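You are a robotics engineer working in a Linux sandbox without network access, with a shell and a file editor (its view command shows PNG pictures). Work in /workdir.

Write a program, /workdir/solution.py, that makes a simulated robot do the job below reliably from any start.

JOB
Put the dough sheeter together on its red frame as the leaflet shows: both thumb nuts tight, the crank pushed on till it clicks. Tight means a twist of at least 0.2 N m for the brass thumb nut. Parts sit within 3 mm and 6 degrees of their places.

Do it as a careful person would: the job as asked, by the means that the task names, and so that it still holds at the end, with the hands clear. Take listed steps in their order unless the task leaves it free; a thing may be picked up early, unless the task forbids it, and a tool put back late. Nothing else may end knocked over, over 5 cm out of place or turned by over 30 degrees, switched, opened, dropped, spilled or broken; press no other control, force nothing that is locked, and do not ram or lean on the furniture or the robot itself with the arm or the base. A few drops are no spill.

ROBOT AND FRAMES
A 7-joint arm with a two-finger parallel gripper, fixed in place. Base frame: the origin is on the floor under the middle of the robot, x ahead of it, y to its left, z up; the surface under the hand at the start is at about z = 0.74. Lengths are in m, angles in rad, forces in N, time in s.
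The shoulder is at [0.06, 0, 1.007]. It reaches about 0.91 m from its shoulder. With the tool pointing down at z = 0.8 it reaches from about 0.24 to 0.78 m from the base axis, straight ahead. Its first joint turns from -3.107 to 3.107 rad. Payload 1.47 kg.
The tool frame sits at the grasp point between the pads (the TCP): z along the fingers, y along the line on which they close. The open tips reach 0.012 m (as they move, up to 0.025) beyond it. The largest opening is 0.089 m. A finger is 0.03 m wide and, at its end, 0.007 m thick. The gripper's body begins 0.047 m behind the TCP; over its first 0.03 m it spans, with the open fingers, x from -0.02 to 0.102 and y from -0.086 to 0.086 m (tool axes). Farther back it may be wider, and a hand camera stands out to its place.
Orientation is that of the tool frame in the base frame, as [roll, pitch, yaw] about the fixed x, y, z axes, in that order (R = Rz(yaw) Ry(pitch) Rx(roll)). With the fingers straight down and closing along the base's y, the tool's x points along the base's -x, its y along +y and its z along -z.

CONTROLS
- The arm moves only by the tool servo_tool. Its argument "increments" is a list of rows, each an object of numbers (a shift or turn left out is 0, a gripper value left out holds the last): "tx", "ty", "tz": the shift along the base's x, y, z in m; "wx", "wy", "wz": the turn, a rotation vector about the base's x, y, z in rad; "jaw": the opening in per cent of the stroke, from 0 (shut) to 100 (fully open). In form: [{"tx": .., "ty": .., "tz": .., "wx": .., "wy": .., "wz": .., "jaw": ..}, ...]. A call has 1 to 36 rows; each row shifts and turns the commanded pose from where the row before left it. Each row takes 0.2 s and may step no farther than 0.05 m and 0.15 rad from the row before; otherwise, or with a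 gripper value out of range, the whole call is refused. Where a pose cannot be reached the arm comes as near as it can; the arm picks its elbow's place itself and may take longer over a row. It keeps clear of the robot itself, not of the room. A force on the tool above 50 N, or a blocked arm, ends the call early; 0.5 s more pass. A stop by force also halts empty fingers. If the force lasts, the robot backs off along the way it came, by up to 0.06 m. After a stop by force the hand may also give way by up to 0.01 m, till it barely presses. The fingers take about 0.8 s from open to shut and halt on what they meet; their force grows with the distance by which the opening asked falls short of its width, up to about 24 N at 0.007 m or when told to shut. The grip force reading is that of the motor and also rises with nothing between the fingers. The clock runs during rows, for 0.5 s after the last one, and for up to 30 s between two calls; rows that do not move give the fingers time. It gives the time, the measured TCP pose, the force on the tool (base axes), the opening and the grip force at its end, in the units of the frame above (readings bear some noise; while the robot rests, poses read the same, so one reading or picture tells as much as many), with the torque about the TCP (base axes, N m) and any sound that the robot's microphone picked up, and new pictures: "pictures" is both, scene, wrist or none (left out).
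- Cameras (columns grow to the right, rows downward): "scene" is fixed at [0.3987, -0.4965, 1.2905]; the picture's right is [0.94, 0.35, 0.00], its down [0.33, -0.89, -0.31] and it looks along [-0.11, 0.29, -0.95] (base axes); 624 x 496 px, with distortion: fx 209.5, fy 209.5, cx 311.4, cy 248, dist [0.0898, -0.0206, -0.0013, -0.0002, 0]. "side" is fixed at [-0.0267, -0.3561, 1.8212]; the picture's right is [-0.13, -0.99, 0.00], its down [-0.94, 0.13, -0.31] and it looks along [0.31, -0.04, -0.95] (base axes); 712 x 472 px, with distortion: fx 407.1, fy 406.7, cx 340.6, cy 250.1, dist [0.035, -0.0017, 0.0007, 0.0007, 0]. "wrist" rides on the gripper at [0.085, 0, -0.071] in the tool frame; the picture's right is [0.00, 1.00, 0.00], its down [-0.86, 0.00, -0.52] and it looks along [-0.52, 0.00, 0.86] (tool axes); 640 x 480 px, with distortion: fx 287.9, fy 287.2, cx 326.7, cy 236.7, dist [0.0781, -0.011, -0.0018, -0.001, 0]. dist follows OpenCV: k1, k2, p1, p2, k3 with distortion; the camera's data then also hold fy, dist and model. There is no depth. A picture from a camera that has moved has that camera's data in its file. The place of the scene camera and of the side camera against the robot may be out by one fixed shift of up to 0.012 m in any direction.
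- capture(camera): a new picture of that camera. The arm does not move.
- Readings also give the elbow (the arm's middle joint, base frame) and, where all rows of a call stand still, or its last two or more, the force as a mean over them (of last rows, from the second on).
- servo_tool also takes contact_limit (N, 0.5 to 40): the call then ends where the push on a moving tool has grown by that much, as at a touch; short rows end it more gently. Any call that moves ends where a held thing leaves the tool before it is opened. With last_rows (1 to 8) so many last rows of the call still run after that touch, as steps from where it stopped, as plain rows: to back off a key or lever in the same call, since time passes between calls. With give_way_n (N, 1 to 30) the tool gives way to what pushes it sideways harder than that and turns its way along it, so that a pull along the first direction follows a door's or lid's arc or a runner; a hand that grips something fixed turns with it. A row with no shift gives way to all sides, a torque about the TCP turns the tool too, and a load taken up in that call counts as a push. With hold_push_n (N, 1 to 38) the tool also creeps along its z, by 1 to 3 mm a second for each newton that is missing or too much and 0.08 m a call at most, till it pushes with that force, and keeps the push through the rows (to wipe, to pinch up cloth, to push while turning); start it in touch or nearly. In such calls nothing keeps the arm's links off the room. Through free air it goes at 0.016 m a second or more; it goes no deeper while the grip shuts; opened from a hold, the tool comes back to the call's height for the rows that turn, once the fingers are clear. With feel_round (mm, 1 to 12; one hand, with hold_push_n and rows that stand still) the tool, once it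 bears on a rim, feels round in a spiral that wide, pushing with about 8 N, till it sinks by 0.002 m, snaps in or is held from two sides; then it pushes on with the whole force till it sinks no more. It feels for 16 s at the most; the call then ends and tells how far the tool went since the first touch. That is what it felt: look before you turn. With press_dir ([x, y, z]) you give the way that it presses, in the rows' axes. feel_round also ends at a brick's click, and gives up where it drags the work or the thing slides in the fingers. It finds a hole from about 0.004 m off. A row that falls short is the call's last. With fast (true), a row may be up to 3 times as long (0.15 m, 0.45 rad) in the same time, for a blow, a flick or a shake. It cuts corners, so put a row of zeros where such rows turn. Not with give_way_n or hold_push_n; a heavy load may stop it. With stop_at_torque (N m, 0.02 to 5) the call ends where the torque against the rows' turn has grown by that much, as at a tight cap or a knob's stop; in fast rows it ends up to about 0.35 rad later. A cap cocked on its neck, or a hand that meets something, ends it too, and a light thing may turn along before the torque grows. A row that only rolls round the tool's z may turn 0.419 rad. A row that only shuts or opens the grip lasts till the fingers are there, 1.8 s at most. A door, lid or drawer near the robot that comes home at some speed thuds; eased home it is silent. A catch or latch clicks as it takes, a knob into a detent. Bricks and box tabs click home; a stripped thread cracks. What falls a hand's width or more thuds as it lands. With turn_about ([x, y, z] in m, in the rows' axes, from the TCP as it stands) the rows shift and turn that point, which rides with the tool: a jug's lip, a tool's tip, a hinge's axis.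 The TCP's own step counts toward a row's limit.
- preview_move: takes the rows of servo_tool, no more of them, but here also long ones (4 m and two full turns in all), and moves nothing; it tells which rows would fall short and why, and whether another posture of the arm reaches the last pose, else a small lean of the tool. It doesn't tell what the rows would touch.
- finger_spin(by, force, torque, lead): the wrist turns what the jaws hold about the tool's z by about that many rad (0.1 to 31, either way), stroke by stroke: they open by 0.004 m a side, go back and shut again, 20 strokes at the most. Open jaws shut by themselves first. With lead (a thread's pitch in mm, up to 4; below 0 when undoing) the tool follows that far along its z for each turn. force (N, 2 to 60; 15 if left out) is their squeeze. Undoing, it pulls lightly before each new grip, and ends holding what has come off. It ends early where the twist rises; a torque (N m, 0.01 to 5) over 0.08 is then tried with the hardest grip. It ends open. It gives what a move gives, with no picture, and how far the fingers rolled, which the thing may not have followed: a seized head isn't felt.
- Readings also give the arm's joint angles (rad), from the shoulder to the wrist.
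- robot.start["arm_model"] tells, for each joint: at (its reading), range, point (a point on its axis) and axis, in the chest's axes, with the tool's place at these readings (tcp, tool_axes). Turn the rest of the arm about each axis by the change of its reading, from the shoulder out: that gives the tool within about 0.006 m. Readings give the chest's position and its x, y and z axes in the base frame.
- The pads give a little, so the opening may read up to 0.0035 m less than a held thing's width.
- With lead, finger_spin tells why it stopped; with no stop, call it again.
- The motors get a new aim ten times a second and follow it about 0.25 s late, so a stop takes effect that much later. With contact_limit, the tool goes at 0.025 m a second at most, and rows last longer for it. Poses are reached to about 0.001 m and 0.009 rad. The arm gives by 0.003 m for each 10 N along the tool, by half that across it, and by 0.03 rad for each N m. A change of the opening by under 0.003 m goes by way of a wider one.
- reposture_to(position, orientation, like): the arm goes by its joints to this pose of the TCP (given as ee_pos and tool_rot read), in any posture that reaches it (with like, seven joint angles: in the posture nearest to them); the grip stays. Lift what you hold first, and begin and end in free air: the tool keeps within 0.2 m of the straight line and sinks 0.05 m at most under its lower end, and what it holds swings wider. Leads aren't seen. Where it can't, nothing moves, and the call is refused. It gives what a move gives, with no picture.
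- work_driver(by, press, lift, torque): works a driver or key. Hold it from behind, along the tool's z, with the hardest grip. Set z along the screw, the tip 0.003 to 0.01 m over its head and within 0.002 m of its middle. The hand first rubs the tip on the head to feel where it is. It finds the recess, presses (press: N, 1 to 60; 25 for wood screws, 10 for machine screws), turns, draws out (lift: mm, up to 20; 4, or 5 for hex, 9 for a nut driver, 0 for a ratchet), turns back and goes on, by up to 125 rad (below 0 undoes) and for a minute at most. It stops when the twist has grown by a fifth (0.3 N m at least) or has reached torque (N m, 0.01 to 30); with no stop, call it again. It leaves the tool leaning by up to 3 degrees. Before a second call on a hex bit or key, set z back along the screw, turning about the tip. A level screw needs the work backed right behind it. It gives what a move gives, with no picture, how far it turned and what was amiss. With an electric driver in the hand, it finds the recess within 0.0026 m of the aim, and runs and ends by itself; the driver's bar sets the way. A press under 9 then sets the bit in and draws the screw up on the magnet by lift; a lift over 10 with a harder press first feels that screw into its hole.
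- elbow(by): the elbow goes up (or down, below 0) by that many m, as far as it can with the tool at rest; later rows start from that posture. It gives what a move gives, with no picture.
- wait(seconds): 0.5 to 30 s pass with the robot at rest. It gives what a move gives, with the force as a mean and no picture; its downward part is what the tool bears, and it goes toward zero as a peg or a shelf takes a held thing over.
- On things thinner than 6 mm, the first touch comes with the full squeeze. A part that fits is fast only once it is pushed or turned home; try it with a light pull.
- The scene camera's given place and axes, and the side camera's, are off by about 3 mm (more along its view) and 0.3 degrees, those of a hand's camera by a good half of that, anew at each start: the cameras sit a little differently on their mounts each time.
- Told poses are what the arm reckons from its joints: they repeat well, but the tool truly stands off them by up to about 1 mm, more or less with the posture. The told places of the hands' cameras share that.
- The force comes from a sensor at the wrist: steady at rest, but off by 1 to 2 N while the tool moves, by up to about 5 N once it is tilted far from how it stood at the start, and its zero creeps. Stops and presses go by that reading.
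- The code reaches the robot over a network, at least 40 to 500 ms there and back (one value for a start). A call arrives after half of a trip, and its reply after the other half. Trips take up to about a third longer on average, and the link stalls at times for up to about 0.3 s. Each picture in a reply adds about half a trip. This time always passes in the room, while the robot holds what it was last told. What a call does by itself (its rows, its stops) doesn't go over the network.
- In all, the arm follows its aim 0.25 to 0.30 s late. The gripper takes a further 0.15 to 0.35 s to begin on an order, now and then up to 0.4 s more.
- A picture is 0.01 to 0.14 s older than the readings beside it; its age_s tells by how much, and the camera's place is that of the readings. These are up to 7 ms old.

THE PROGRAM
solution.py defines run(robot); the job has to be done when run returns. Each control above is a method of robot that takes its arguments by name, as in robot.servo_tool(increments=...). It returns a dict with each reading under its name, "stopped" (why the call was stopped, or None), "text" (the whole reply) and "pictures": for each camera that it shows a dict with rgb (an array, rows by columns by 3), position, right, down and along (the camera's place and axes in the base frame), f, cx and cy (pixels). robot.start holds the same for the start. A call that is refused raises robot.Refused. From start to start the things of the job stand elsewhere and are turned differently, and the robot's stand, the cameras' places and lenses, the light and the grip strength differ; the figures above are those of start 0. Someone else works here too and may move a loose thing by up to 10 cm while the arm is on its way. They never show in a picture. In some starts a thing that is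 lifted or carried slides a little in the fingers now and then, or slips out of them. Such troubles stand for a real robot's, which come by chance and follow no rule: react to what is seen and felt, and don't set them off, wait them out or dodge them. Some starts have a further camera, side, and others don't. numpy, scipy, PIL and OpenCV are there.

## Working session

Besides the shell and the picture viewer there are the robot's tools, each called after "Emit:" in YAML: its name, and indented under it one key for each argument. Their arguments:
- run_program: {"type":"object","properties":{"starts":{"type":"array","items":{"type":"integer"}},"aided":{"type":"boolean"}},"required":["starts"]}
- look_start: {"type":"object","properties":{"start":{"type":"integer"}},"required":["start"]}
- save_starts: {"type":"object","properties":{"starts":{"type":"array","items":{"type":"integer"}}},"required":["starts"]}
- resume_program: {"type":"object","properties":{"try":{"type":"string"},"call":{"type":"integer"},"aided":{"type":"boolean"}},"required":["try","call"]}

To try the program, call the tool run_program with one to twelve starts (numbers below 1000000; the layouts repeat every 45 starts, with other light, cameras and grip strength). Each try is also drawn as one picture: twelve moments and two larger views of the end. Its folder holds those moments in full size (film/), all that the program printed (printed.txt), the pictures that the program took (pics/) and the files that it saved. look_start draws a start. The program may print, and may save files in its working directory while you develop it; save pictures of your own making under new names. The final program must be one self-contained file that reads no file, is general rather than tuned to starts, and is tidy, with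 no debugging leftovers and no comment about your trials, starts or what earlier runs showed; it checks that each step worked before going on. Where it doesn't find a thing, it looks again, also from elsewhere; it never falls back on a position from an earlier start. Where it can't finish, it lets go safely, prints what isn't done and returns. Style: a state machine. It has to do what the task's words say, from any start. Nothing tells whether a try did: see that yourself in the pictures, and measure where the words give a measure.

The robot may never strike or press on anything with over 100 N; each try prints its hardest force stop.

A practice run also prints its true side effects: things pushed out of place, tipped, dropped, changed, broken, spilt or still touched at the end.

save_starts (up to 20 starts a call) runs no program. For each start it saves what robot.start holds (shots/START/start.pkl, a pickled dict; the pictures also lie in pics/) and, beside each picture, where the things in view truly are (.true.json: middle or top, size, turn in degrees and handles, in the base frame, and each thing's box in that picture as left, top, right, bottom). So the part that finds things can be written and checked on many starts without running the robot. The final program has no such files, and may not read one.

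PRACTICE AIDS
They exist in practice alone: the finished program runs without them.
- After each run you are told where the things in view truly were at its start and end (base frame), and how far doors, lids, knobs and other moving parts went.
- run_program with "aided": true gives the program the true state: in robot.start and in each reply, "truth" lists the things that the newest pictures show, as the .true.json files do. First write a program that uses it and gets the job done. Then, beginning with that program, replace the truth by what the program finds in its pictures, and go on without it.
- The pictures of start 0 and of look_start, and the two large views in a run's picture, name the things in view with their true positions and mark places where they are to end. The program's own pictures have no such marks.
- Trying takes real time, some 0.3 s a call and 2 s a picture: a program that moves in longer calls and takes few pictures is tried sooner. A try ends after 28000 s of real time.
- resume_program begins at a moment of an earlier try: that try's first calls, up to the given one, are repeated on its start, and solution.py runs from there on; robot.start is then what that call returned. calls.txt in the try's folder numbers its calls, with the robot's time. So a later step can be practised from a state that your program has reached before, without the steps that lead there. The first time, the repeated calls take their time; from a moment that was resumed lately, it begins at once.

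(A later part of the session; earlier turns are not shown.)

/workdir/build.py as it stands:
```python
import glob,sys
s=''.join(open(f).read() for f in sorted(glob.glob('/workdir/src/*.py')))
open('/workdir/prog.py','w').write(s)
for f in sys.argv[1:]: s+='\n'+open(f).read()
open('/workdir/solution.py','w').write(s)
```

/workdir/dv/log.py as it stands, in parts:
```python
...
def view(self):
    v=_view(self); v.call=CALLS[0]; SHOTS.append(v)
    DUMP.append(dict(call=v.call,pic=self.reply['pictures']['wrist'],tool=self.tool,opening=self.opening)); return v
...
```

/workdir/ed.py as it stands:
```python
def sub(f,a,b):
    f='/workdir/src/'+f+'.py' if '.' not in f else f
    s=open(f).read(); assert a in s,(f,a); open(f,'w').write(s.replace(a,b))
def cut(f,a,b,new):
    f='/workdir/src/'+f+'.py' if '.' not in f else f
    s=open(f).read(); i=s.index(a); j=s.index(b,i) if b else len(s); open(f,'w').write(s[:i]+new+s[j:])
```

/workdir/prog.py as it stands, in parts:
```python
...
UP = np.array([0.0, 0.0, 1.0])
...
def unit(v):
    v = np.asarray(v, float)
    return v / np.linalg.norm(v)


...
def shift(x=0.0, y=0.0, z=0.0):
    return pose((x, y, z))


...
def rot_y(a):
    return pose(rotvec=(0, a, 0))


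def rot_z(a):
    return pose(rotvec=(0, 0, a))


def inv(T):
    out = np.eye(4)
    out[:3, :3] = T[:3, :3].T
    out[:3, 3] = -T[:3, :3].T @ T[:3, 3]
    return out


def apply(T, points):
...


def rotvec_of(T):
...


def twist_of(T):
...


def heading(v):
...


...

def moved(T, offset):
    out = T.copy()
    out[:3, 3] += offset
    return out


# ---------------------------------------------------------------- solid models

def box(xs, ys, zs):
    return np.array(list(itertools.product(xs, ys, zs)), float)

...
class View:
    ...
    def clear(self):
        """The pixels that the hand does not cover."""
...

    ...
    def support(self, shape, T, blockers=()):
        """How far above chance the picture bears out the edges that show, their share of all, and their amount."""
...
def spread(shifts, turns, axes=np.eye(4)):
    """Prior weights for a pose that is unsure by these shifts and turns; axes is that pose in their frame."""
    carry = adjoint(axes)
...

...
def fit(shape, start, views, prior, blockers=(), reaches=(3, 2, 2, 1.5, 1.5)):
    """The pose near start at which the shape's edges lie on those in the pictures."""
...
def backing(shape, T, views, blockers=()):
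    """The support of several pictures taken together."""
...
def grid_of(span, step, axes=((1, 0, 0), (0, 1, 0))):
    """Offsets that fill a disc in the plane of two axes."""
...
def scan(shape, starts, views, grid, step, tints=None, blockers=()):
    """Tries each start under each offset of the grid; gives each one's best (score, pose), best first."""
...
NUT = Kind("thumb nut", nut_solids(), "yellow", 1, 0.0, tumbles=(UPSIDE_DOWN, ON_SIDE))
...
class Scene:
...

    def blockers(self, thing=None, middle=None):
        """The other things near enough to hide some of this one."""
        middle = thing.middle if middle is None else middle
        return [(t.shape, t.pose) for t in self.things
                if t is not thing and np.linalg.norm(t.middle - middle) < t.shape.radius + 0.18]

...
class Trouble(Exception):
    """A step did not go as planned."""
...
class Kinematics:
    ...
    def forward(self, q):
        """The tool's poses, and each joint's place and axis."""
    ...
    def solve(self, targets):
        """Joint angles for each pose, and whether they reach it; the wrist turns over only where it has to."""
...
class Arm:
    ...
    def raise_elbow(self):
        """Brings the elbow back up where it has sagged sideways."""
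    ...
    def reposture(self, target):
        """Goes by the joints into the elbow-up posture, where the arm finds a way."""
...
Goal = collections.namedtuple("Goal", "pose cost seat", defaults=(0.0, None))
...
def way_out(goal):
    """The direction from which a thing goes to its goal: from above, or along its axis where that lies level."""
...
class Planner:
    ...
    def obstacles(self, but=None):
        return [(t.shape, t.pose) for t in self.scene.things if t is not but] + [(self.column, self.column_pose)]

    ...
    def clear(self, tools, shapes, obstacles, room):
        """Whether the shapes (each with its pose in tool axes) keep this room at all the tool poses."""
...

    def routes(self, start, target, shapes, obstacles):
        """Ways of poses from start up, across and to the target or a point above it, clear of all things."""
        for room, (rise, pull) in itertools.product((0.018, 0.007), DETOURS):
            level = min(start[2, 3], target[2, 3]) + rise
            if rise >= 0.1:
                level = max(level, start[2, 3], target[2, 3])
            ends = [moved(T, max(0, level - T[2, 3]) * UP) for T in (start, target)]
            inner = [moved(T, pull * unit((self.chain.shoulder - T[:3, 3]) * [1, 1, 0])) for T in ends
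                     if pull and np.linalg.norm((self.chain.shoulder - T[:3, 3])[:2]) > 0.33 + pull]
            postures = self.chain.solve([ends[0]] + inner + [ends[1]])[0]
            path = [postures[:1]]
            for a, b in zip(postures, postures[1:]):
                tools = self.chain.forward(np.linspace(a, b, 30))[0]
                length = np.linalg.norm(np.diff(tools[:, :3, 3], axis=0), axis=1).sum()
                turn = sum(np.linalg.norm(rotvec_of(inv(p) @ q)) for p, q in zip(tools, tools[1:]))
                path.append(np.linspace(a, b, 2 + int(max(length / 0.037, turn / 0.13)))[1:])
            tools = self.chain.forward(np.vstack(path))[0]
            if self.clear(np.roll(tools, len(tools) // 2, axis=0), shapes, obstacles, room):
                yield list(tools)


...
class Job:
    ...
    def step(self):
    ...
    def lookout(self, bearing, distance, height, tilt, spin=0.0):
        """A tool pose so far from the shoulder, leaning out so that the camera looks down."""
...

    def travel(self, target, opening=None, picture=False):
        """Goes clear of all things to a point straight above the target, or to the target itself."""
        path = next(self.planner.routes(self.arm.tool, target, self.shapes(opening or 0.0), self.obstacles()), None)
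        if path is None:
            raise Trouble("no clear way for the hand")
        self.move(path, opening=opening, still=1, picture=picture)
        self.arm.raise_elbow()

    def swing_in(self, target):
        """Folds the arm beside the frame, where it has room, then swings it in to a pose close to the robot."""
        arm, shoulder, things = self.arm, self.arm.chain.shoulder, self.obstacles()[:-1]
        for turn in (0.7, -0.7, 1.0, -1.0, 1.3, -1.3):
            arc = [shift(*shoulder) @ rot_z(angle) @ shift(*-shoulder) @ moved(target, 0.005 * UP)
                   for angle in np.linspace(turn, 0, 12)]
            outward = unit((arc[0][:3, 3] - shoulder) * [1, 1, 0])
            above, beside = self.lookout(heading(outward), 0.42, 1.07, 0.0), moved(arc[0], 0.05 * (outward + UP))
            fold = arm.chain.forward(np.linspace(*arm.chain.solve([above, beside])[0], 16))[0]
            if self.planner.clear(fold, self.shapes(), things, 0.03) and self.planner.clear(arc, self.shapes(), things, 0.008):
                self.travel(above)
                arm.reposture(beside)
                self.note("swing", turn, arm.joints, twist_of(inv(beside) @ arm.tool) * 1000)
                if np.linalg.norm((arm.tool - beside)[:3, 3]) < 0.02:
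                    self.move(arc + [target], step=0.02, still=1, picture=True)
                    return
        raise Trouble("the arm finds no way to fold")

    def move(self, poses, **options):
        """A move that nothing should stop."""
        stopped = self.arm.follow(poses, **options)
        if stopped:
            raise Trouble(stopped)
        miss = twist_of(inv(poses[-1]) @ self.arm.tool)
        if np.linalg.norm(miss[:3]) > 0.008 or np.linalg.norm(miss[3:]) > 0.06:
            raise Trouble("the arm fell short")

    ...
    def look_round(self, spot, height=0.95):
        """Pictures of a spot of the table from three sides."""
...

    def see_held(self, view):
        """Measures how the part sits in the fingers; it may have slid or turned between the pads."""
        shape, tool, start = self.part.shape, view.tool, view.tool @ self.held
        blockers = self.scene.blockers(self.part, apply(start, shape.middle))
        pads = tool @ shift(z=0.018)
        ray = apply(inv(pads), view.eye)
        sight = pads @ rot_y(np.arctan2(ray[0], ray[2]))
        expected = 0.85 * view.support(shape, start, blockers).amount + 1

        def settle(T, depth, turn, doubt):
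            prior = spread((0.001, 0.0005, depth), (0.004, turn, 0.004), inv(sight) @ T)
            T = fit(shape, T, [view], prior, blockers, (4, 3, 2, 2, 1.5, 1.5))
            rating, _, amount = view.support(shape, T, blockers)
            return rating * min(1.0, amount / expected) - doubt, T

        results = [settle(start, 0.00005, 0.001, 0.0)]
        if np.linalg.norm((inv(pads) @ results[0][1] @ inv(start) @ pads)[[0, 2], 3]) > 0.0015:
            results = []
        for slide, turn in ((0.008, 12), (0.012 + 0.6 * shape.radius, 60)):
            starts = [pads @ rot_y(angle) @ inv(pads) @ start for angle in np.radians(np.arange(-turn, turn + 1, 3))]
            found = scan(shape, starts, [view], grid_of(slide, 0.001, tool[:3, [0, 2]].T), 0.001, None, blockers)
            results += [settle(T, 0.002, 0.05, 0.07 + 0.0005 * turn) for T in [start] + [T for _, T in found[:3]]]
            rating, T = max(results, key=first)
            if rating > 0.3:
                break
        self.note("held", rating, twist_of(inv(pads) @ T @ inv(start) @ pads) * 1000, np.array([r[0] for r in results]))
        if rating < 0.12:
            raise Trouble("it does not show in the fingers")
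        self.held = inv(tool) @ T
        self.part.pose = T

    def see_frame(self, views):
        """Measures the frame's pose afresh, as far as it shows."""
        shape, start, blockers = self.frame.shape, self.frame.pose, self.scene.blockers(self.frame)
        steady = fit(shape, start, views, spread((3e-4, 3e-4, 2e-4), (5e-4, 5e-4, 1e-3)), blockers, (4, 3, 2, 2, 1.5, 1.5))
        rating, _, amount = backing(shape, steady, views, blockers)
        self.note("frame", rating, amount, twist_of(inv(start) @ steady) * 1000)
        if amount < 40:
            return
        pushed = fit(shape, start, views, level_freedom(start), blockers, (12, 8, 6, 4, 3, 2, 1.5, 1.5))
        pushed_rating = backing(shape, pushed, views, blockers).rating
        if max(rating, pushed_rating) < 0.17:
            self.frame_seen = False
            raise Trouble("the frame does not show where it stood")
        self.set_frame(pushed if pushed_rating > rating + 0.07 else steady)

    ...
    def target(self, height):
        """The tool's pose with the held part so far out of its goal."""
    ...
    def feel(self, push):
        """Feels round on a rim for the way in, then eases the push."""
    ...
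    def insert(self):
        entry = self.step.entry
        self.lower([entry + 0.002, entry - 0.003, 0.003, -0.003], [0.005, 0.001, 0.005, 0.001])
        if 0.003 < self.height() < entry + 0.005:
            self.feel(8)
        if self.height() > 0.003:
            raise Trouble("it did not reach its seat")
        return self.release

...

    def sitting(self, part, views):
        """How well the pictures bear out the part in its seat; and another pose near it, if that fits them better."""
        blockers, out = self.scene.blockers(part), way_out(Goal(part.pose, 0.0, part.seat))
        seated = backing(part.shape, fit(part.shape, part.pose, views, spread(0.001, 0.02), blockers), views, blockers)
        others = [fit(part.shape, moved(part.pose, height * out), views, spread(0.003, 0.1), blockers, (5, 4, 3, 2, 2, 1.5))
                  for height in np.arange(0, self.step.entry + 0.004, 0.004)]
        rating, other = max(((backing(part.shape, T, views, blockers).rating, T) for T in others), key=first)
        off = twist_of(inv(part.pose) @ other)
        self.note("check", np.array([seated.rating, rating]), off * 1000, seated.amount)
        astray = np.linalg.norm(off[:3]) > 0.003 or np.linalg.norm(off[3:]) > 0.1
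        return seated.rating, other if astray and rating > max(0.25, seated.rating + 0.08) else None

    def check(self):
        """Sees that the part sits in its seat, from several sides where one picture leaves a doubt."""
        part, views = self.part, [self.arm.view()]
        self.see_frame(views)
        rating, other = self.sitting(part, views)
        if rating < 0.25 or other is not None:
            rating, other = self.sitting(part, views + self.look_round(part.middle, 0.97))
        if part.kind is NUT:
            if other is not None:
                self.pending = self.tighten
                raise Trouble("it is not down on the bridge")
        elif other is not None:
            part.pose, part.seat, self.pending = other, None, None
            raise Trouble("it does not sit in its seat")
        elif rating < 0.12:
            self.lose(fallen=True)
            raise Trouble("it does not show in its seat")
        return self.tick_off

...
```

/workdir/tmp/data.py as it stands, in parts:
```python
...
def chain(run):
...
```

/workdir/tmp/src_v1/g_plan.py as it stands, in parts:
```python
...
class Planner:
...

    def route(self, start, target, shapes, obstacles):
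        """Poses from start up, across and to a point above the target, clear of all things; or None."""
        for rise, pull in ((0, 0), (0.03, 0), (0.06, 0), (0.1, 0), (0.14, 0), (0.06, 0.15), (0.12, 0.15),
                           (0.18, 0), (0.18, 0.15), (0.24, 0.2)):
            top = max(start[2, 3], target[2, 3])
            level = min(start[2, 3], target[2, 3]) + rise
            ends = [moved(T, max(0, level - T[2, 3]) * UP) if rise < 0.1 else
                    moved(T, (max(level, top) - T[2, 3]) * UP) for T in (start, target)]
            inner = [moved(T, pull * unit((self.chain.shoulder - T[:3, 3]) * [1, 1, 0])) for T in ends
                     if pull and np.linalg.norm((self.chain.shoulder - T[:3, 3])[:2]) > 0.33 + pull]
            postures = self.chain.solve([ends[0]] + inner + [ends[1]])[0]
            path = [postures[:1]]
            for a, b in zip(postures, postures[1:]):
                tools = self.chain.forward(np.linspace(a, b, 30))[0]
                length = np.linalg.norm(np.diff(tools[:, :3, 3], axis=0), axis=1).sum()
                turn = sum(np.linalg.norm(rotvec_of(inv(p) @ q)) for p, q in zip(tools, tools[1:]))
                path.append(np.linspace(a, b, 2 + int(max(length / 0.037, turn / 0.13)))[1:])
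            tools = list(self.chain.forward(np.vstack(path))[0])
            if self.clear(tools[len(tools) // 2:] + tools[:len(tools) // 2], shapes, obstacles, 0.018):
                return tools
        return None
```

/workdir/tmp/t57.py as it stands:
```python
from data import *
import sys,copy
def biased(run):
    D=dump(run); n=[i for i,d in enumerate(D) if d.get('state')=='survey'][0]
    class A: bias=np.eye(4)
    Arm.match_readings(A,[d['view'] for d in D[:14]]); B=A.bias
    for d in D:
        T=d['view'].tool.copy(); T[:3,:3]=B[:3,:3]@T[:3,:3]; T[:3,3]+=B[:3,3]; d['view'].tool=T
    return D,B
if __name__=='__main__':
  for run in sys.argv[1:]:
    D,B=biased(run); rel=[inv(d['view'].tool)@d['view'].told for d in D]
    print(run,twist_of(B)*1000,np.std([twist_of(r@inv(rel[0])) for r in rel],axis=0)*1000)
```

```bash
cd /workdir && grep -n "swing\|fold" runs/033_start*/log.txt | cut -c1-250; python3 lg.py 033_start6 400-436 x | cut -c1-230; cat tmp/dry.py
```

```text
runs/033_start4/log.txt:682:   swing 0.7 [ 0.6  -0.11  0.05  2.63  3.01  0.26  0.1 ] [-0.08 -0.44 -0.46  1.09  2.13  1.26]
runs/033_start6/log.txt:891:   swing 0.7 [ 0.13 -0.25  0.6   1.96  0.14  1.39 -0.13] [-177.62    1.   -126.47 1270.21   81.44 2749.99]
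runs/033_start6/log.txt:893:   swing -0.7 [-0.47 -0.2  -0.09  1.96 -0.02  1.38  0.02] [-177.15    1.18 -126.57 1276.84   79.26 2749.85]
runs/033_start6/log.txt:896:   swing 1.0 [ 0.68 -0.22  0.39  1.96  0.08  1.39 -0.07] [-177.74    1.17 -126.64 1281.14   76.63 2751.87]
runs/033_start6/log.txt:898:   swing -1.0 [-0.22 -0.25 -0.58  1.96 -0.13  1.39  0.11] [-177.92    1.57 -126.59 1275.28   87.36 2745.81]
runs/033_start6/log.txt:900:   swing 1.3 [ 0.8  -0.24  0.55  1.96  0.13  1.39 -0.11] [-177.41    1.25 -126.26 1275.43   81.21 2753.53]
runs/033_start6/log.txt:903:   swing -1.3 [-0.38 -0.27 -0.69  1.96 -0.18  1.4   0.15] [-177.48    1.69 -127.27 1276.7    81.26 2749.33]
runs/033_start6/log.txt:904:!! crank, carry: the arm finds no way to fold
runs/033_start6/log.txt:912:   swing 0.7 [ 0.51 -0.22  0.28  1.97  0.06  1.38 -0.05] [-177.5     1.33 -123.13 1290.97   80.13 2745.19]
runs/033_start6/log.txt:914:   swing -0.7 [-0.09 -0.22 -0.43  1.96 -0.1   1.39  0.08] [-177.99    1.65 -122.21 1292.67   77.99 2738.86]
runs/033_start6/log.txt:916:   swing 1.0 [ 0.66 -0.22  0.4   1.96  0.09  1.39 -0.08] [-178.06    1.56 -122.45 1296.39   90.19 2744.53]
runs/033_start6/log.txt:918:   swing -1.0 [-0.23 -0.24 -0.57  1.96 -0.14  1.39  0.13] [-177.16    1.57 -122.75 1296.05   65.56 2746.7 ]
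runs/033_start6/log.txt:920:   swing 1.3 [ 0.79 -0.24  0.55  1.96  0.13  1.4  -0.11] [-177.93    1.27 -122.76 1302.05   87.45 2745.87]
runs/033_start6/log.txt:923:   swing -1.3 [-0.38 -0.27 -0.7   1.96 -0.18  1.4   0.15] [-178.09    1.84 -122.56 1290.71   82.3  2741.13]
runs/033_start6/log.txt:924:!! crank, carry: the arm finds no way to fold
runs/033_start6/log.txt:957:   swing 0.7 [ 0.46 -0.21  0.32  1.96  0.07  1.39 -0.06] [-179.55    2.75 -126.8  1275.9    79.43 2745.95]
runs/033_start6/log.txt:959:   swing -0.7 [-0.2  -0.22 -0.34  1.96 -0.07  1.38  0.07] [-180.16    3.21 -126.08 1268.54   76.84 2748.56]
runs/033_start6/log.txt:961:   swing 1.0 [ 0.58 -0.23  0.48  1.95  0.11  1.4  -0.1 ] [-179.53    2.97 -126.83 1283.19   87.13 2742.52]
runs/033_start6/log.txt:963:   swing -1.0 [-0.35 -0.23 -0.46  1.96 -0.11  1.39  0.09] [-179.84    2.86 -126.31 1266.18   80.93 2740.06]
runs/033_start6/log.txt:965:   swing 1.3 [ 0.69 -0.26  0.64  1.95  0.15  1.4  -0.13] [-180.4     2.99 -126.41 1279.01   73.   2746.15]
runs/033_start6/log.txt:967:   swing -1.3 [-0.51 -0.24 -0.58  1.95 -0.14  1.4   0.12] [-180.73    2.47 -126.18 1276.81   73.46 2735.23]
runs/033_start6/log.txt:968:!! crank, carry: the arm finds no way to fold
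runs/033_start6/log.txt:977:   swing 0.7 [ 0.82 -0.18 -0.01  2.71 -2.81  0.27 -0.25] [-0.35 -0.04 -0.53 -1.93  2.57  0.82]
runs/033_start9/log.txt:653:   swing 0.7 [ 1.59 -0.15 -0.01  2.74 -1.33  0.87 -0.73] [ 0.37 -0.16 -0.27  1.56 -1.08  3.02]
##### 033_start6
 #400 t1553.2 servo1 [221. -387.3 1069.8] F [0.2 -1.3 -1.2] M [0.21 0.09 -0.01] w22.1 q357 [-0.69 -0.18 0.15] el 1.3 
 #401 t1554.1 servo1 [221. -387.3 1069.8] F [0.1 -0.9 -1.3] M [0.16 0.08 0. ] w22.1 q357 [-0.69 -0.18 0.15] el 1.3 
== carry crank cpu263 MB494
 #402 t1555.0 servo1 [221. -387.3 1069.8] F [0. -1.3 -1.3] M [0.22 0.07 0. ] w22.1 q357 [-0.69 -0.18 0.15] el 1.3 PIC 
 held 0.48 [1.48 0.98 1.64 0.83 12.62 -0.44] [0.43 0.43 0.48 0.43 0.3 ]
 #403 t1561.2 servo25 [346.4 306.2 1069.4] F [0.3 -1.1 -1. ] M [0.17 0.12 0. ] w22.1 q357 [0.28 0.06 -0.05] el 1.3 
 swing 0.7 [0.51 -0.22 0.28 1.97 0.06 1.38 -0.05] [-177.5 1.33 -123.13 1290.97 80.13 2745.19]
 #404 t1565.8 servo18 [411.5 -230.5 1069.2] F [-0.1 -1.1 -1. ] M [0.2 0.04 -0.01] w22.1 q357 [-0.43 -0.1 0.08] el 1.3 
 swing -0.7 [-0.09 -0.22 -0.43 1.96 -0.1 1.39 0.08] [-177.99 1.65 -122.21 1292.67 77.99 2738.86]
 #405 t1571.1 servo22 [243.4 378. 1069.4] F [0. -1.1 -1.3] M [0.19 0.07 0. ] w22.1 q357 [0.4 0.09 -0.08] el 1.3 
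 swing 1.0 [0.66 -0.22 0.4 1.96 0.09 1.39 -0.08] [-178.06 1.56 -122.45 1296.39 90.19 2744.53]
 #406 t1577.2 servo25 [327.1 -323.3 1068.9] F [0.1 -0.8 -0.9] M [0.16 0.08 0. ] w22.1 q357 [-0.57 -0.14 0.13] el 1.3 
 swing -1.0 [-0.23 -0.24 -0.57 1.96 -0.14 1.39 0.13] [-177.16 1.57 -122.75 1296.05 65.56 2746.7 ]
 #407 t1583.9 servo29 [123.7 414.9 1069.5] F [0.4 -0.7 -0.7] M [0.13 0.11 -0.01] w22.1 q357 [0.55 0.13 -0.11] el 1.3 
 swing 1.3 [0.79 -0.24 0.55 1.96 0.13 1.4 -0.11] [-177.93 1.27 -122.76 1302.05 87.45 2745.87]
 #408 t1591.6 servo32 [219.8 -388.5 1069.7] F [0.1 -0.7 -0.9] M [0.14 0.06 -0.02] w22.1 q357 [-0.7 -0.18 0.15] el 1.3 
 #409 t1592.6 elbow0 {by: 0.3} [220.1 -388.4 1069.5] F [0.1 -0.8 -1. ] M [0.15 0.07 -0.01] w22.1 q357 [-0.7 -0.18 0.15] el 1.3 out of reach, approached as far as the arm can: row 1
 swing -1.3 [-0.38 -0.27 -0.7 1.96 -0.18 1.4 0.15] [-178.09 1.84 -122.56 1290.71 82.3 2741.13]
!! crank, carry: the arm finds no way to fold
== recover crank cpu264 MB494
 #410 t1593.8 servo1 [220.1 -388.4 1069.5] F [0.2 -1. -1.1] M [0.17 0.09 -0.01] w22.1 q357 [-0.7 -0.18 0.15] el 1.3 
 #411 t1594.7 servo1 [220.1 -388.4 1069.5] F [0. -0.8 -0.8] M [0.14 0.05 -0.01] w22.1 q357 [-0.7 -0.18 0.15] el 1.3 
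== carry crank cpu264 MB494
 #412 t1595.6 servo1 [220.1 -388.4 1069.5] F [0.1 -0.9 -0.9] M [0.18 0.08 -0.01] w22.1 q357 [-0.7 -0.18 0.15] el 1.3 PIC 
 held 0.56 [0.09 0.07 0.07 -0.25 -0.15 -0.96] [0.56 0.49 0.49 0.45 0.5 ]
 #413 t1600.0 servo15 [394. -338.1 803.8] F [-0.1 -0.9 -1. ] M [0.14 0.07 -0.05] w22.1 q357 [-0.54 -0.55 2.22] el 1.25 PIC 
 #414 t1601.3 elbow0 {by: 0.3} [394. -338.4 804.3] F [0. -0.6 -0.9] M [0.12 0.08 -0.04] w22.1 q357 [-0.34 -0.65 2.29] el 1.25 out of reach, approached as far as the arm can: row 1
== set_down crank cpu264 MB494
 #415 t1602.3 servo1 [393.8 -338.4 804. ] F [-0.2 -0.6 -1.1] M [0.1 0.07 -0.03] w22.1 q357 [-0.34 -0.65 2.29] el 1.25 PIC 
 held 0.48 [0.49 -1.17 -1.22 -1.2 -6.22 -2.73] [0.46 0.48 0.02 0.02 0.25]
 #416 t1605.8 servo16 {cl: 3} [392.4 -337.6 774.4] F [0.2 -0.7 0.1] M [0.14 0.11 -0.07] w22.1 q357 [-0.35 -0.67 2.34] el 1.24 stopped in row 12: TOUCH
== release crank cpu265 MB494
 #417 t1607.2 servo3 {give_way_n: 2} [392.3 -337.6 774.4] F [-0.1 -1. 0. ] M [0.16 0.07 -0.06] w22.1 q357 [-0.35 -0.67 2.34] el 1.24 
 #418 t1608.5 servo1 [392.3 -337.5 774.4] F [0.2 -0.9 0.1] M [0.16 0.1 -0.07] w36.0 q357 [-0.35 -0.67 2.34] el 1.24 
 #419 t1610.5 servo6 [392. -337.3 813.8] F [0.1 -0.8 -0.5] M [0.11 0.13 -0.07] w36.0 q357 [-0.35 -0.66 2.29] el 1.26 
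 #420 t1612.5 servo6 [392. -337. 930.8] F [0.1 -0.9 -0.3] M [0.13 0.11 -0.07] w36.0 q357 [-0.37 -0.64 2.15] el 1.28 
== choose crank cpu265 MB494
 plan 9.5 grasp 0.0 pick 2.9 tilt 40 open 38 place 6.5 tilt 50
== approach crank cpu265 MB494
 #421 t1614.6 servo4 [391.1 -339. 862.1] F [0. -0.4 -0.4] M [0.07 0.12 -0.03] w38.3 q357 [-0.37 -0.65 2.22] el 1.27 
 #422 t1615.7 servo2 [391.7 -338.2 862.2] F [0.1 -0.6 -0.3] M [0.11 0.1 -0.05] w38.3 q357 [-0.37 -0.66 2.23] el 1.27 PIC 
 look 0.5 [0.23 0.36 -0.01 -0.09 -0.06 2.93]
 plan 9.5 grasp 0.0 pick 2.9 tilt 40 open 38 place 6.5 tilt 50
== grasp crank cpu265 MB494
 #423 t1617.3 servo1 [391.5 -338.9 842. ] F [0.2 -0.6 -0.2] M [0.1 0.12 -0.05] w38.3 q357 [-0.37 -0.65 2.24] el 1.26 
 #424 t1620.8 servo14 {cl: 8} [391.4 -339.7 775.4] F [0. -0.9 -0.2] M [0.15 0.1 -0.06] w38.3 q357 [-0.37 -0.65 2.32] el 1.24 
 #425 t1622.5 servo1 [391.5 -339.7 775.5] F [0.3 -0.7 -0.2] M [0.11 0.15 -0.07] w22.1 q357 [-0.37 -0.65 2.32] el 1.24 
 #426 t1624.6 servo7 [391.3 -339. 814.7] F [-0.1 -0.8 -0.8] M [0.15 0.07 -0.05] w22.1 q357 [-0.38 -0.65 2.28] el 1.25 PIC 
== carry crank cpu265 MB494
 held 0.57 [-0.35 -0.1 -0.34 0.59 0.03 -3.31] [0.57 0.51 0.48 0.5 0.49]
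 #427 t1631.4 servo28 [345.2 307.8 1070.5] F [-0.1 -0.6 -1. ] M [0.11 0.04 0. ] w22.1 q357 [0.32 0.07 -0.06] el 1.3 
 swing 0.7 [0.46 -0.21 0.32 1.96 0.07 1.39 -0.06] [-179.55 2.75 -126.8 1275.9 79.43 2745.95]
 #428 t1636.0 servo18 [412.9 -228.9 1070.5] F [-0.1 -1.1 -1.1] M [0.19 0.04 -0.01] w22.1 q357 [-0.34 -0.07 0.07] el 1.3 
 swing -0.7 [-0.2 -0.22 -0.34 1.96 -0.07 1.38 0.07] [-180.16 3.21 -126.08 1268.54 76.84 2748.56]
 #429 t1641.4 servo22 [241.3 378.4 1070.5] F [0.1 -0.7 -0.9] M [0.12 0.07 -0.02] w22.1 q357 [0.48 0.11 -0.1 ] el 1.3 
 swing 1.0 [0.58 -0.23 0.48 1.95 0.11 1.4 -0.1 ] [-179.53 2.97 -126.83 1283.19 87.13 2742.52]
 #430 t1647.5 servo25 [329. -322.8 1070.4] F [0.2 -0.8 -0.9] M [0.14 0.09 -0.01] w22.1 q357 [-0.46 -0.11 0.09] el 1.3 
 swing -1.0 [-0.35 -0.23 -0.46 1.96 -0.11 1.39 0.09] [-179.84 2.86 -126.31 1266.18 80.93 2740.06]
 #431 t1654.5 servo29 [121.6 415.9 1070.9] F [0. -0.7 -1. ] M [0.11 0.06 -0.02] w22.1 q357 [0.64 0.15 -0.13] el 1.3 
 swing 1.3 [0.69 -0.26 0.64 1.95 0.15 1.4 -0.13] [-180.4 2.99 -126.41 1279.01 73. 2746.15]
 #432 t1661.8 servo32 [221.4 -388.6 1071. ] F [0.3 -0.9 -1.3] M [0.16 0.11 -0.01] w22.1 q357 [-0.58 -0.14 0.12] el 1.3 
 swing -1.3 [-0.51 -0.24 -0.58 1.95 -0.14 1.4 0.12] [-180.73 2.47 -126.18 1276.81 73.46 2735.23]
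!! crank, carry: the arm finds no way to fold
== recover crank cpu266 MB494
 #433 t1663.0 servo1 [221.8 -388.4 1071. ] F [0.4 -0.9 -1.1] M [0.16 0.12 -0.02] w22.1 q357 [-0.58 -0.14 0.12] el 1.3 
 #434 t1664.0 servo1 [221.8 -388.4 1071. ] F [0.4 -0.4 -0.8] M [0.08 0.13 -0.01] w22.1 q357 [-0.58 -0.14 0.12] el 1.3 
== carry crank cpu266 MB494
 #435 t1664.9 servo1 [221.8 -388.4 1071. ] F [0.3 -0.9 -0.8] M [0.16 0.11 -0.01] w22.1 q357 [-0.58 -0.14 0.12] el 1.3 PIC 
 held 0.48 [0.21 0.77 0.19 -0.69 -0.17 2.54] [0.48 0.36 0.42 0.33 0.26]
 #436 t1671.1 servo25 [345.3 308.5 1070.5] F [0. -0.8 -1. ] M [0.15 0.08 -0.01] w22.1 q357 [0.37 0.08 -0.07] el 1.3 
# kinematic dry run of the state machine: no physics, perfect vision
from data import *
import prog as S, time, sys
NAMES=dict(frame=FRAME,tray=TRAY,drive=DRIVE,idler=IDLER,white=WHITE,blue=BLUE,table=FEED,bridge=BRIDGE,nut=NUT,crank=CRANK)
class Fake:
    Refused=KeyError
    def __init__(s,n):
        s.start=pickle.load(open(f'/workdir/shots/{n}/start.pkl','rb')); s.ch=Kinematics(s.start); s.T=toolof(s.start); s.w=0.089; s.job=None; s.short=0
    def reply(s,stopped=None):
        q=s.ch.solve([s.T])[0][0]
        return {'ee_pos':s.T[:3,3].copy(),'tool_rot':Rotation.from_matrix(s.T[:3,:3]).as_euler('xyz'),'joint angles':q,'gripper_width':s.w,'stopped':stopped,'text':'heard: snap','pictures':{}}
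    def servo_tool(s,increments,**k):
        for r in increments:
            p=s.T[:3,3]+[r.get(a,0) for a in('tx','ty','tz')]; s.T=pose(rotvec=[r.get(a,0) for a in('wx','wy','wz')])@s.T; s.T[:3,3]=p
            if 'jaw' in r: s.w=r['jaw']*0.00089 or s.job.plan.grasp.width
        q,ok=s.ch.solve([s.T])
        if not ok[0]:
            F=s.ch.forward(q)[0][0]; e=np.linalg.norm((F-s.T)[:3,3])
            if e>0.008: s.T=F; s.short+=1
        return s.reply()
    def reposture_to(s,position,orientation,like):
        s.T=pose(position); s.T[:3,:3]=Rotation.from_euler('xyz',orientation).as_matrix(); return s.reply()
    def elbow(s,by): return s.reply()
    def finger_spin(s,**k):
        s.T=moved(s.T,(s.job.part.pose[2,3]+NUT_TO_TOOL-s.T[2,3])*UP); return s.reply('rose to the torque')
Arm.view=lambda s:None
class Dry(Job):
    note=lambda *a:None
    def see_held(s,v): s.part.pose=s.arm.tool@s.held
    def see_frame(s,v): pass
    def check(s): return s.tick_off
    def find(s):
        s.msg.append('LOST'); return None
def layout(n,rng=None):
    r=Fake(n); job=r.job=Dry(r); job.msg=[]
    sc=job.scene=Scene.__new__(Scene); sc.things=[]; sc.log=[]; sc.top=np.zeros(MAP_SIZE[::-1],np.uint8)
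    tr=truth(n); xs=[T[0,3] for k,T in tr]
    a,b=((np.array([min(0.29,min(xs)-0.05),-0.62])-MAP_CORNER)/MAP_CELL).astype(int),((np.array([0.95,0.65])-MAP_CORNER)/MAP_CELL).astype(int)
    sc.top[a[1]:b[1],a[0]:b[0]]=1; sc.bare=sc.top.copy()
    for k,T in sorted(tr,key=lambda t:t[0]!='frame'): sc.add(NAMES[k],T)
    job.frame=f=sc.things[0]; job.frame_seen=True
    b=heading(f.middle); u=np.array([np.cos(b),np.sin(b),0])
    for d in np.arange(0.1,0.3,0.005):
        L=moved(shift(*f.middle[:2],TABLE_Z)@rot_z(b),d*u)
        if all(gap(LEAFLET.shape,L,t.shape,t.pose,0.03)>0.024 for t in sc.things): sc.add(LEAFLET,L); break
    R=[t for t in sc.things if t.kind in(DRIVE,IDLER)]
    if len(R)==2:
        c=(R[0].pose[:3,3]+R[1].pose[:3,3])/2; sc.add(REST,shift(*c[:2],TABLE_Z)@rot_z(heading(R[0].pose[:3,0])))
    job.planner=Planner(job.arm.chain,sc)
    sc.match=lambda kind,spot,*a:(0.5,job.part.pose)
    sc.long_end=lambda p,v:(0.5,p.pose)
    return job
def go(job,state,hook=None):
    S.print=lambda *a:job.msg.append('!'+' '.join(map(str,a)))
    while state:
        name=state.__name__
        if hook: state=hook(job,state) or state
        state=job.advance(state)
        if name=='choose' and job.plan and state==job.approach:
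            p=job.plan; job.msg.append(f"{job.part.kind.name.split()[0][:3]}{'*' if p.place.goal.seat is None else ''}{p.cost:.1f}/{np.degrees(tilt_of(p.pick.tool)):.0f}/{np.degrees(tilt_of(p.place.tool)):.0f}")
        if job.setbacks>3: break
    return ' '.join(job.msg)
if __name__=='__main__':
    for n in map(int,sys.argv[1:]):
        t=time.time(); job=layout(n); print(n,len(job.scene.things),go(job,job.choose_crank_side),'short',job.arm.robot.short,f'{time.time()-t:.0f}s',flush=True)
```

```bash
cd /workdir && cat > tmp/e2.py <<'E'
import sys; sys.path.insert(0,'/workdir')
from ed import *
sub('a_head','''def moved(T, offset):
    out = T.copy()
    out[:3, 3] += offset
    return out
''','''def moved(T, offset):
    out = T.copy()
    out[:3, 3] += offset
    return out


def swung(T, centre, angle):
    """The pose turned about the upright through a point."""
    return shift(*centre) @ rot_z(angle) @ moved(T, -centre)
''')
cut('h_job','    def travel(self','    def move(self','''    def travel(self, target, opening=None, picture=False):
        """Goes clear of all things to a point straight above the target, or to the target itself."""
        shapes, obstacles = self.shapes(opening or 0.0), self.obstacles()
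        path = self.planner.route(self.arm.tool, target, shapes, obstacles)
        if path is None:
            raise Trouble("no clear way for the hand")
        if self.held is not None:
            path = self.planner.lowered(path, self.arm.tool, target, shapes, obstacles)
        self.move(path, opening=opening, still=1, picture=picture)
        self.arm.raise_elbow()

    def swing_in(self, target):
        """Folds the arm beside the frame, where it has room, then swings it in to a pose close to the robot."""
        arm, shoulder, shapes = self.arm, self.arm.chain.shoulder, self.shapes()
        things = self.scene.placed(but=self.part)
        for turn, skew in itertools.product((0.7, -0.7, 1.0, -1.0, 1.3, -1.3), (0.0, 0.3, -0.3, 0.55, -0.55)):
            arc = [swung(moved(target, 0.005 * UP), shoulder, angle) for angle in np.linspace(turn, 0, 12)]
            outward = unit((arc[0][:3, 3] - shoulder) * [1, 1, 0])
            above = self.lookout(heading(outward), 0.42, 1.07, 0.0)
            beside = moved(swung(arc[0], arc[0][:3, 3], skew), 0.05 * (outward + UP))
            (upright, folded, last), reached = arm.chain.solve([above, beside, target])
            if (reached.all() and abs(folded[4]) < 2.85 and abs(folded[4] - last[4]) < 1.5
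                    and self.planner.clear(arm.chain.forward(np.linspace(upright, folded, 16))[0], shapes, things, 0.03)
                    and self.planner.clear(arc, shapes, things, 0.008)):
                self.travel(above)
                arm.reposture(beside)
                self.note("swing", turn, skew, arm.joints, twist_of(inv(beside) @ arm.tool) * 1000)
                if np.linalg.norm((arm.tool - beside)[:3, 3]) < 0.02:
                    self.move(arc + [target], step=0.02, still=1, picture=True)
                    return
        raise Trouble("the arm finds no way to fold")

''')
cut('h_job','    def see_held(self','    def see_frame(self','''    def see_held(self, view):
        """Measures how the part sits in the fingers; it may have slid or turned between the pads."""
        shape, tool, start = self.part.shape, view.tool, view.tool @ self.held
        blockers = self.scene.blockers(self.part, apply(start, shape.middle))
        pads = tool @ shift(z=0.018)
        ray = apply(inv(pads), view.eye)
        sight = pads @ rot_y(np.arctan2(ray[0], ray[2]))
        expected = 0.85 * view.support(shape, start, blockers).amount + 1

        def slide(T):
            twist = twist_of(inv(pads) @ T @ inv(start) @ pads)
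            return np.hypot(twist[0], twist[2]), abs(twist[4])

        def settle(T, depth, turn):
            prior = spread((0.001, 0.0005, depth), (0.004, turn, 0.004), inv(sight) @ T)
            T = fit(shape, T, [view], prior, blockers, (4, 3, 2, 2, 1.5, 1.5))
            rating, _, amount = view.support(shape, T, blockers)
            return rating * min(1.0, amount / expected), T

        kept = settle(start, 0.00005, 0.001)
        results = [kept] if slide(kept[1])[0] < 0.0015 else []
        for reach, turn in ((0.008, 12), (0.012 + 0.6 * shape.radius, 60)):
            starts = [pads @ rot_y(angle) @ inv(pads) @ start for angle in np.radians(np.arange(-turn, turn + 1, 3))]
            found = scan(shape, starts, [view], grid_of(reach, 0.001, tool[:3, [0, 2]].T), 0.001, None, blockers)
            for rating, T in (settle(T, 0.002, 0.05) for T in [start] + [T for _, T in found[:3]]):
                results.append((rating - min(0.22, 0.05 + np.dot(slide(T), (12, 0.25))), T))
            rating, T = max(results, key=first)
            if rating > 0.25:
                break
        self.note("held", rating, twist_of(inv(pads) @ T @ inv(start) @ pads) * 1000, np.array([r[0] for r in results]))
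        self.part.pose = T if rating > 0.1 else start
        self.held = inv(tool) @ self.part.pose

''')
sub('h_job','''        entry = self.step.entry
        self.lower([entry + 0.002, entry - 0.003, 0.003, -0.003], [0.005, 0.001, 0.005, 0.001])
        if 0.003 < self.height() < entry + 0.005:
            self.feel(8)
        if self.height() > 0.003:
''','''        entry = self.step.entry
        self.lower([entry + 0.002, entry - 0.003, 0.003, -0.003], [0.005, 0.001, 0.005, 0.001])
        if 0.003 < self.height() < entry + 0.005:
            self.feel(8)
        if self.height() > np.clip(entry / 3, 0.003, 0.007):
''')
cut('h_job','    def sitting(self','        if part.kind is NUT:','''    def sitting(self, part, views, play, lead):
        """How well the pictures bear out the part in its seat; and a pose beyond play from it, if that has a lead."""
        blockers, out = self.scene.blockers(part), way_out(Goal(part.pose, 0.0, part.seat))
        seated = backing(part.shape, fit(part.shape, part.pose, views, spread(0.001, 0.02), blockers), views, blockers)
        others = [fit(part.shape, moved(part.pose, height * out), views, spread(0.003, 0.1), blockers, (5, 4, 3, 2, 2, 1.5))
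                  for height in np.arange(0, self.step.entry + 0.004, 0.004)]
        rating, other = max(((backing(part.shape, T, views, blockers).rating, T) for T in others), key=first)
        offset, turn = apply(other, part.shape.middle) - part.middle, rotvec_of(inv(part.pose) @ other)
        self.note("check", np.array([seated.rating, rating]), np.r_[offset, turn] * 1000, seated.amount)
        astray = np.linalg.norm(offset) > play or np.linalg.norm(turn) > 0.1
        return seated.rating, other if astray and rating > max(0.25, seated.rating + lead) else None

    def check(self):
        """Sees that the part sits in its seat, from several sides where one picture leaves a doubt."""
        part, views = self.part, [self.arm.view()]
        self.see_frame(views)
        rating, other = self.sitting(part, views, 0.0022, -0.02)
        if rating < 0.25 or other is not None:
            rating, other = self.sitting(part, views + self.look_round(part.middle, 0.97), 0.0027, 0.04)
''')
sub('g_plan','''        return [(t.shape, t.pose) for t in self.scene.things if t is not but] + [(self.column, self.column_pose)]''','''        return self.scene.placed(but) + [(self.column, self.column_pose)]''')
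sub('e_scene','''    def blockers(self''','''    def placed(self, but=None):
        return [(t.shape, t.pose) for t in self.things if t is not but]

    def blockers(self''')
sub('g_plan','''    def routes(self, start, target, shapes, obstacles):
        """Ways of poses from start up, across and to the target or a point above it, clear of all things."""''','''    def route(self, start, target, shapes, obstacles):
        """Poses from start up, across and to the target or a point above it, clear of all things; or None."""''')
sub('g_plan','''                yield list(tools)
''','''                return list(tools)
        return None

    def lowered(self, tools, start, target, shapes, obstacles):
        """The same way, only as high as things demand, so that what slips from the fingers does not fall far."""
        floor, heights = min(start[2, 3], target[2, 3]), []
        for tool in tools:
            lower = moved(tool, -0.015 * UP)
            while lower[2, 3] > floor and self.clear([lower], shapes, obstacles, 0.025):
                lower = moved(lower, -0.015 * UP)
            heights.append(lower[2, 3] + 0.015)
        heights = [start[2, 3], *heights, target[2, 3]]
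        way = [moved(tool, (max(heights[n:n + 3]) - tool[2, 3]) * UP) for n, tool in enumerate(tools)]
        postures, reached = self.chain.solve(way)
        return way if reached.all() and np.abs(np.diff(postures, axis=0)).max(initial=0) < 0.7 else tools
''')
E
python3 tmp/e2.py && grep -n "routes" src/*.py; python3 build.py dv/log.py && cd tmp && (OMP_NUM_THREADS=1 python3 t58.py 033_start10 033_start4 033_start6 020_start0 020_start3 020_start4 > o1.txt 2>&1 &
OMP_NUM_THREADS=1 python3 t58.py 033_start7 033_start8 033_start9 023_start1 023_start4 023_start6 023_start10 > o2.txt 2>&1; wait); cat o1.txt o2.txt | wc -l; cat o1.txt o2.txt | grep -v '^  '
```

```text
555
* 033_start10 38 align crumb tray 0.4 [ 0.2 -0.   0.5 33.1] [0.35 0.35 0.4  0.4  0.18]
* 033_start10 54 carry white block 0.42 [-1.6 -0.1 -1.  -1.6] [0.42 0.41 0.41 0.39]
* 033_start4 61 carry white block 0.36 [-2.1 -0.5 -2.1 83.6] [-0.04 -0.09  0.36  0.3   0.35]
* 033_start4 62 align white block 0.48 [ -0.    0.2   1.1 -85.8] [0.31 0.48 0.48 0.48 0.47]
* 033_start4 93 align long drive roller 0.49 [ 0.6 -0.1 -1.5  0.5] [0.49 0.49 0.48 0.45 0.38]
* 033_start4 137 carry short roller 0.39 [ 0.1  0.1 -3.6  0.3] [0.25 0.31 0.39 0.34 0.3 ]
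* 033_start4 152 carry white block 0.4 [ -2.2  -0.2  -0.9 -10.7] [0.37 0.39 0.39 0.4 ]
* 033_start4 183 align feed table 0.4 [-0.7  0.2  3.9 38. ] [0.22 0.4  0.38 0.17]
* 033_start4 184 align feed table 0.46 [-0.9  0.1  5.4 34.8] [-0.01  0.01  0.46  0.45  0.31]
* 033_start4 190 carry feed table 0.34 [ -1.3  -0.3   3.3 -19.1] [0.25 0.22 0.34 0.29 0.29]
* 033_start4 246 carry thumb nut 0.39 [-1.7 -0.2 -0.4 -3.6] [0.39 0.39 0.38 0.38]
* 033_start4 285 set_down crank 0.4 [ -1.2   0.2   1.  -10.4] [0.37 0.35 0.4  0.35 0.29]
* 033_start4 299 align crank 0.35 [ -0.7  -0.    3.5 -49.8] [0.07 0.08 0.32 0.35 0.34]
* 033_start6 85 carry long drive roller 0.36 [ 2.   0.3 -0.6  4.7] [0.27 0.21 0.36 0.29 0.31]
* 033_start6 100 carry blue block 0.38 [-1.2  0.3 -1.1  9.8] [0.38 0.38 0.38 0.38]
* 033_start6 146 carry short roller 0.35 [ 1.4  0.1 -0.8 -1.7] [0.22 0.35 0.35 0.28 0.28]
* 033_start6 182 align white block 0.3 [-4.5 -0.2  4.5 -3.7] [0.28 0.25 0.24 0.3  0.25]
* 033_start6 190 align white block 0.3 [  1.5  -0.3  -1.4 -12.7] [0.27 0.3  0.2  0.22 0.21]
* 033_start6 426 carry crank 0.5 [-1.3  0.1 -1.1  3. ] [0.3  0.46 0.46 0.5 ]
* 020_start0 60 carry white block 0.44 [  0.3   0.1   1.2 -79. ] [0.22 0.23 0.44 0.44 0.44]
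* 020_start0 245 carry feed table 0.49 [ 0.3 -0.3 -2.4 66.3] [0.44 0.38 0.49 0.49 0.37]
* 020_start3 51 carry white block 0.45 [-2.1  0.2 -0.2  7.9] [0.44 0.45 0.44 0.44]
* 020_start3 91 carry blue block 0.47 [-2.3  0.3 -0.3  9.4] [0.47 0.47 0.46 0.19]
* 020_start3 160 align feed table 0.54 [  0.2  -0.   -0.5 -33.6] [0.48 0.44 0.54 0.48 0.46]
* 020_start3 238 carry crank 0.52 [ 2.3 -0.2 -0.1  0.1] [0.5  0.2  0.52 0.51 0.51]
* 020_start4 25 carry crumb tray 0.39 [-2.4  0.2  1.9 -5. ] [0.33 0.39 0.38 0.37 0.18]
* 020_start4 87 carry long drive roller 0.48 [-1.5  0.  -0.7  8.4] [0.48 0.47 0.48 0.47 0.39]
* 020_start4 128 align short roller 0.47 [ 1.2  0.2 -1.4  9.5] [0.43 0.47 0.47 0.36 0.41]
* 020_start4 153 align white block 0.41 [ -0.1  -0.2   0.2 114.9] [0.23 0.41 0.4  0.38 0.37]
* 020_start4 180 align feed table 0.56 [-0.2 -0.2  3.6 18. ] [0.4  0.34 0.56 0.5  0.33]
* 020_start4 188 align feed table 0.51 [ 0.2  0.1  3.2 20.4] [0.32 0.2  0.51 0.43 0.18]
* 020_start4 196 carry feed table 0.52 [-0.7 -0.1 -2.  87.9] [0.23 0.31 0.52 0.51 0.33]
* 033_start7 139 carry short roller 0.38 [-1.1  0.1 -1.8  5.7] [0.36 0.34 0.38 0.35 0.33]
* 033_start7 169 carry white block 0.38 [-1.5 -0.2 -0.7 -8.3] [0.38 0.37 0.37 0.38]
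* 033_start8 180 carry feed table 0.52 [-2.6  0.3 -0.6 14.8] [0.42 0.36 0.51 0.42 0.52]
* 033_start8 229 carry top bridge 0.43 [ 0.2  0.2 -2.2  2.9] [0.24 0.42 0.43 0.41 0.38]
* 033_start9 98 carry blue block 0.48 [-1.6  0.2 -0.7  3. ] [0.48 0.47 0.47 0.47]
* 023_start1 28 align crumb tray 0.36 [-0.9  0.4  1.6 45.8] [0.31 0.22 0.36 0.32 0.33]
* 023_start1 73 carry long drive roller 0.42 [ 0.3  0.  -2.9  5.1] [0.34 0.41 0.42 0.4  0.36]
* 023_start1 112 carry short roller 0.37 [ -0.2   0.2  -1.9 -11.5] [0.36 0.35 0.37 0.36 0.37]
* 023_start1 153 carry feed table 0.48 [ -1.2  -0.   -1.  -15.4] [0.37 0.38 0.48 0.41 0.36]
* 023_start1 154 align feed table 0.53 [-0.1  0.3 -0.5 27.9] [0.49 0.53 0.42 0.53 0.3 ]
* 023_start1 184 carry top bridge 0.48 [ 0.3  0.2 -2.  -2.2] [0.48 0.48 0.48 0.48]
* 023_start1 244 align crank 0.39 [ 2.1 -0.3  1.2 -8.9] [0.27 0.3  0.39 0.27 0.29]
* 023_start4 69 align long drive roller 0.44 [ 0.8 -0.1  3.1  4.6] [0.23 0.19 0.44 0.34 0.24]
* 023_start4 107 carry short roller 0.32 [ 1.   0.   4.6 -1.7] [0.01 0.01 0.32 0.26 0.19]
* 023_start6 72 carry long drive roller 0.41 [ 1.5 -0.1 -0.3  1.6] [0.31 0.41 0.41 0.3  0.26]
* 023_start10 41 carry crumb tray 0.46 [-2.3  0.2  0.9  1.2] [0.45 0.41 0.46 0.33 0.37]
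* 023_start10 84 carry crumb tray 0.41 [-2.9  0.  -0.1 -3.7] [0.33 0.28 0.41 0.39 0.24]
```

```bash
cd /workdir && cat > tmp/e3.py <<'E'
import sys; sys.path.insert(0,'/workdir')
from ed import *
sub('h_job','''            twist = twist_of(inv(pads) @ T @ inv(start) @ pads)
            return np.hypot(twist[0], twist[2]), abs(twist[4])
''','''            """The move from start across the line of sight, along it (which hardly shows) and about the pads."""
            return np.abs(twist_of(inv(sight) @ T @ inv(start) @ sight))[[0, 2, 4]]
''')
sub('h_job','min(0.22, 0.05 + np.dot(slide(T), (12, 0.25)))','min(0.24, 0.05 + slide(T) @ (0, 22, 0.25))')
sub('h_job','''            if rating > 0.25:
                break
        self.note("held"''','''            if rating > 0.24:
                break
        self.note("held"''')
E
python3 tmp/e3.py; python3 build.py dv/log.py && cd tmp && (OMP_NUM_THREADS=1 python3 t58.py 033_start10 033_start4 033_start6 020_start0 020_start3 020_start4 > o1.txt 2>&1 &
OMP_NUM_THREADS=1 python3 t58.py 033_start7 033_start8 033_start9 023_start1 023_start4 023_start6 023_start10 > o2.txt 2>&1; wait); cat o1.txt o2.txt | wc -l; cat o1.txt o2.txt | grep -v '^  ' | grep -v carry
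```

```text
555
* 033_start10 38 align crumb tray 0.41 [ 0.2 -0.   0.5 33.1] [0.35 0.34 0.41 0.38 0.21]
* 033_start4 62 align white block 0.48 [ -0.    0.2   1.1 -85.8] [0.31 0.48 0.47 0.47 0.45]
* 033_start4 183 align feed table 0.39 [ 1.2  0.5  3.7 15.4] [0.21 0.38 0.39 0.09]
* 033_start4 184 align feed table 0.37 [-2.8 -0.1  5.5 60.6] [0.36 0.33 0.37 0.33 0.33]
* 033_start4 299 align crank 0.32 [ -0.7  -0.    3.5 -49.8] [0.07 0.08 0.28 0.32 0.31]
* 020_start3 160 align feed table 0.53 [  0.2  -0.   -0.5 -33.6] [0.48 0.43 0.53 0.48 0.43]
* 020_start4 128 align short roller 0.45 [ 1.2  0.2 -1.4  9.5] [0.43 0.45 0.45 0.38 0.41]
* 020_start4 153 align white block 0.4 [ -0.1  -0.2   0.2 114.9] [0.23 0.4  0.39 0.37 0.36]
* 020_start4 180 align feed table 0.55 [-0.2 -0.2  3.6 18. ] [0.4  0.33 0.55 0.48 0.3 ]
* 020_start4 188 align feed table 0.5 [ 0.2  0.1  3.2 20.4] [0.32 0.19 0.5  0.41 0.15]
* 023_start1 28 align crumb tray 0.34 [-0.9  0.4  1.6 45.8] [0.31 0.21 0.34 0.3  0.3 ]
* 023_start1 154 align feed table 0.53 [-0.1  0.3 -0.5 27.9] [0.49 0.53 0.39 0.53 0.29]
* 023_start1 244 align crank 0.43 [ 2.2 -0.3  2.5  7.2] [0.21 0.28 0.28 0.43 0.41]
* 023_start4 69 align long drive roller 0.44 [ 0.8 -0.1  3.1  4.6] [0.23 0.17 0.44 0.33 0.22]
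```

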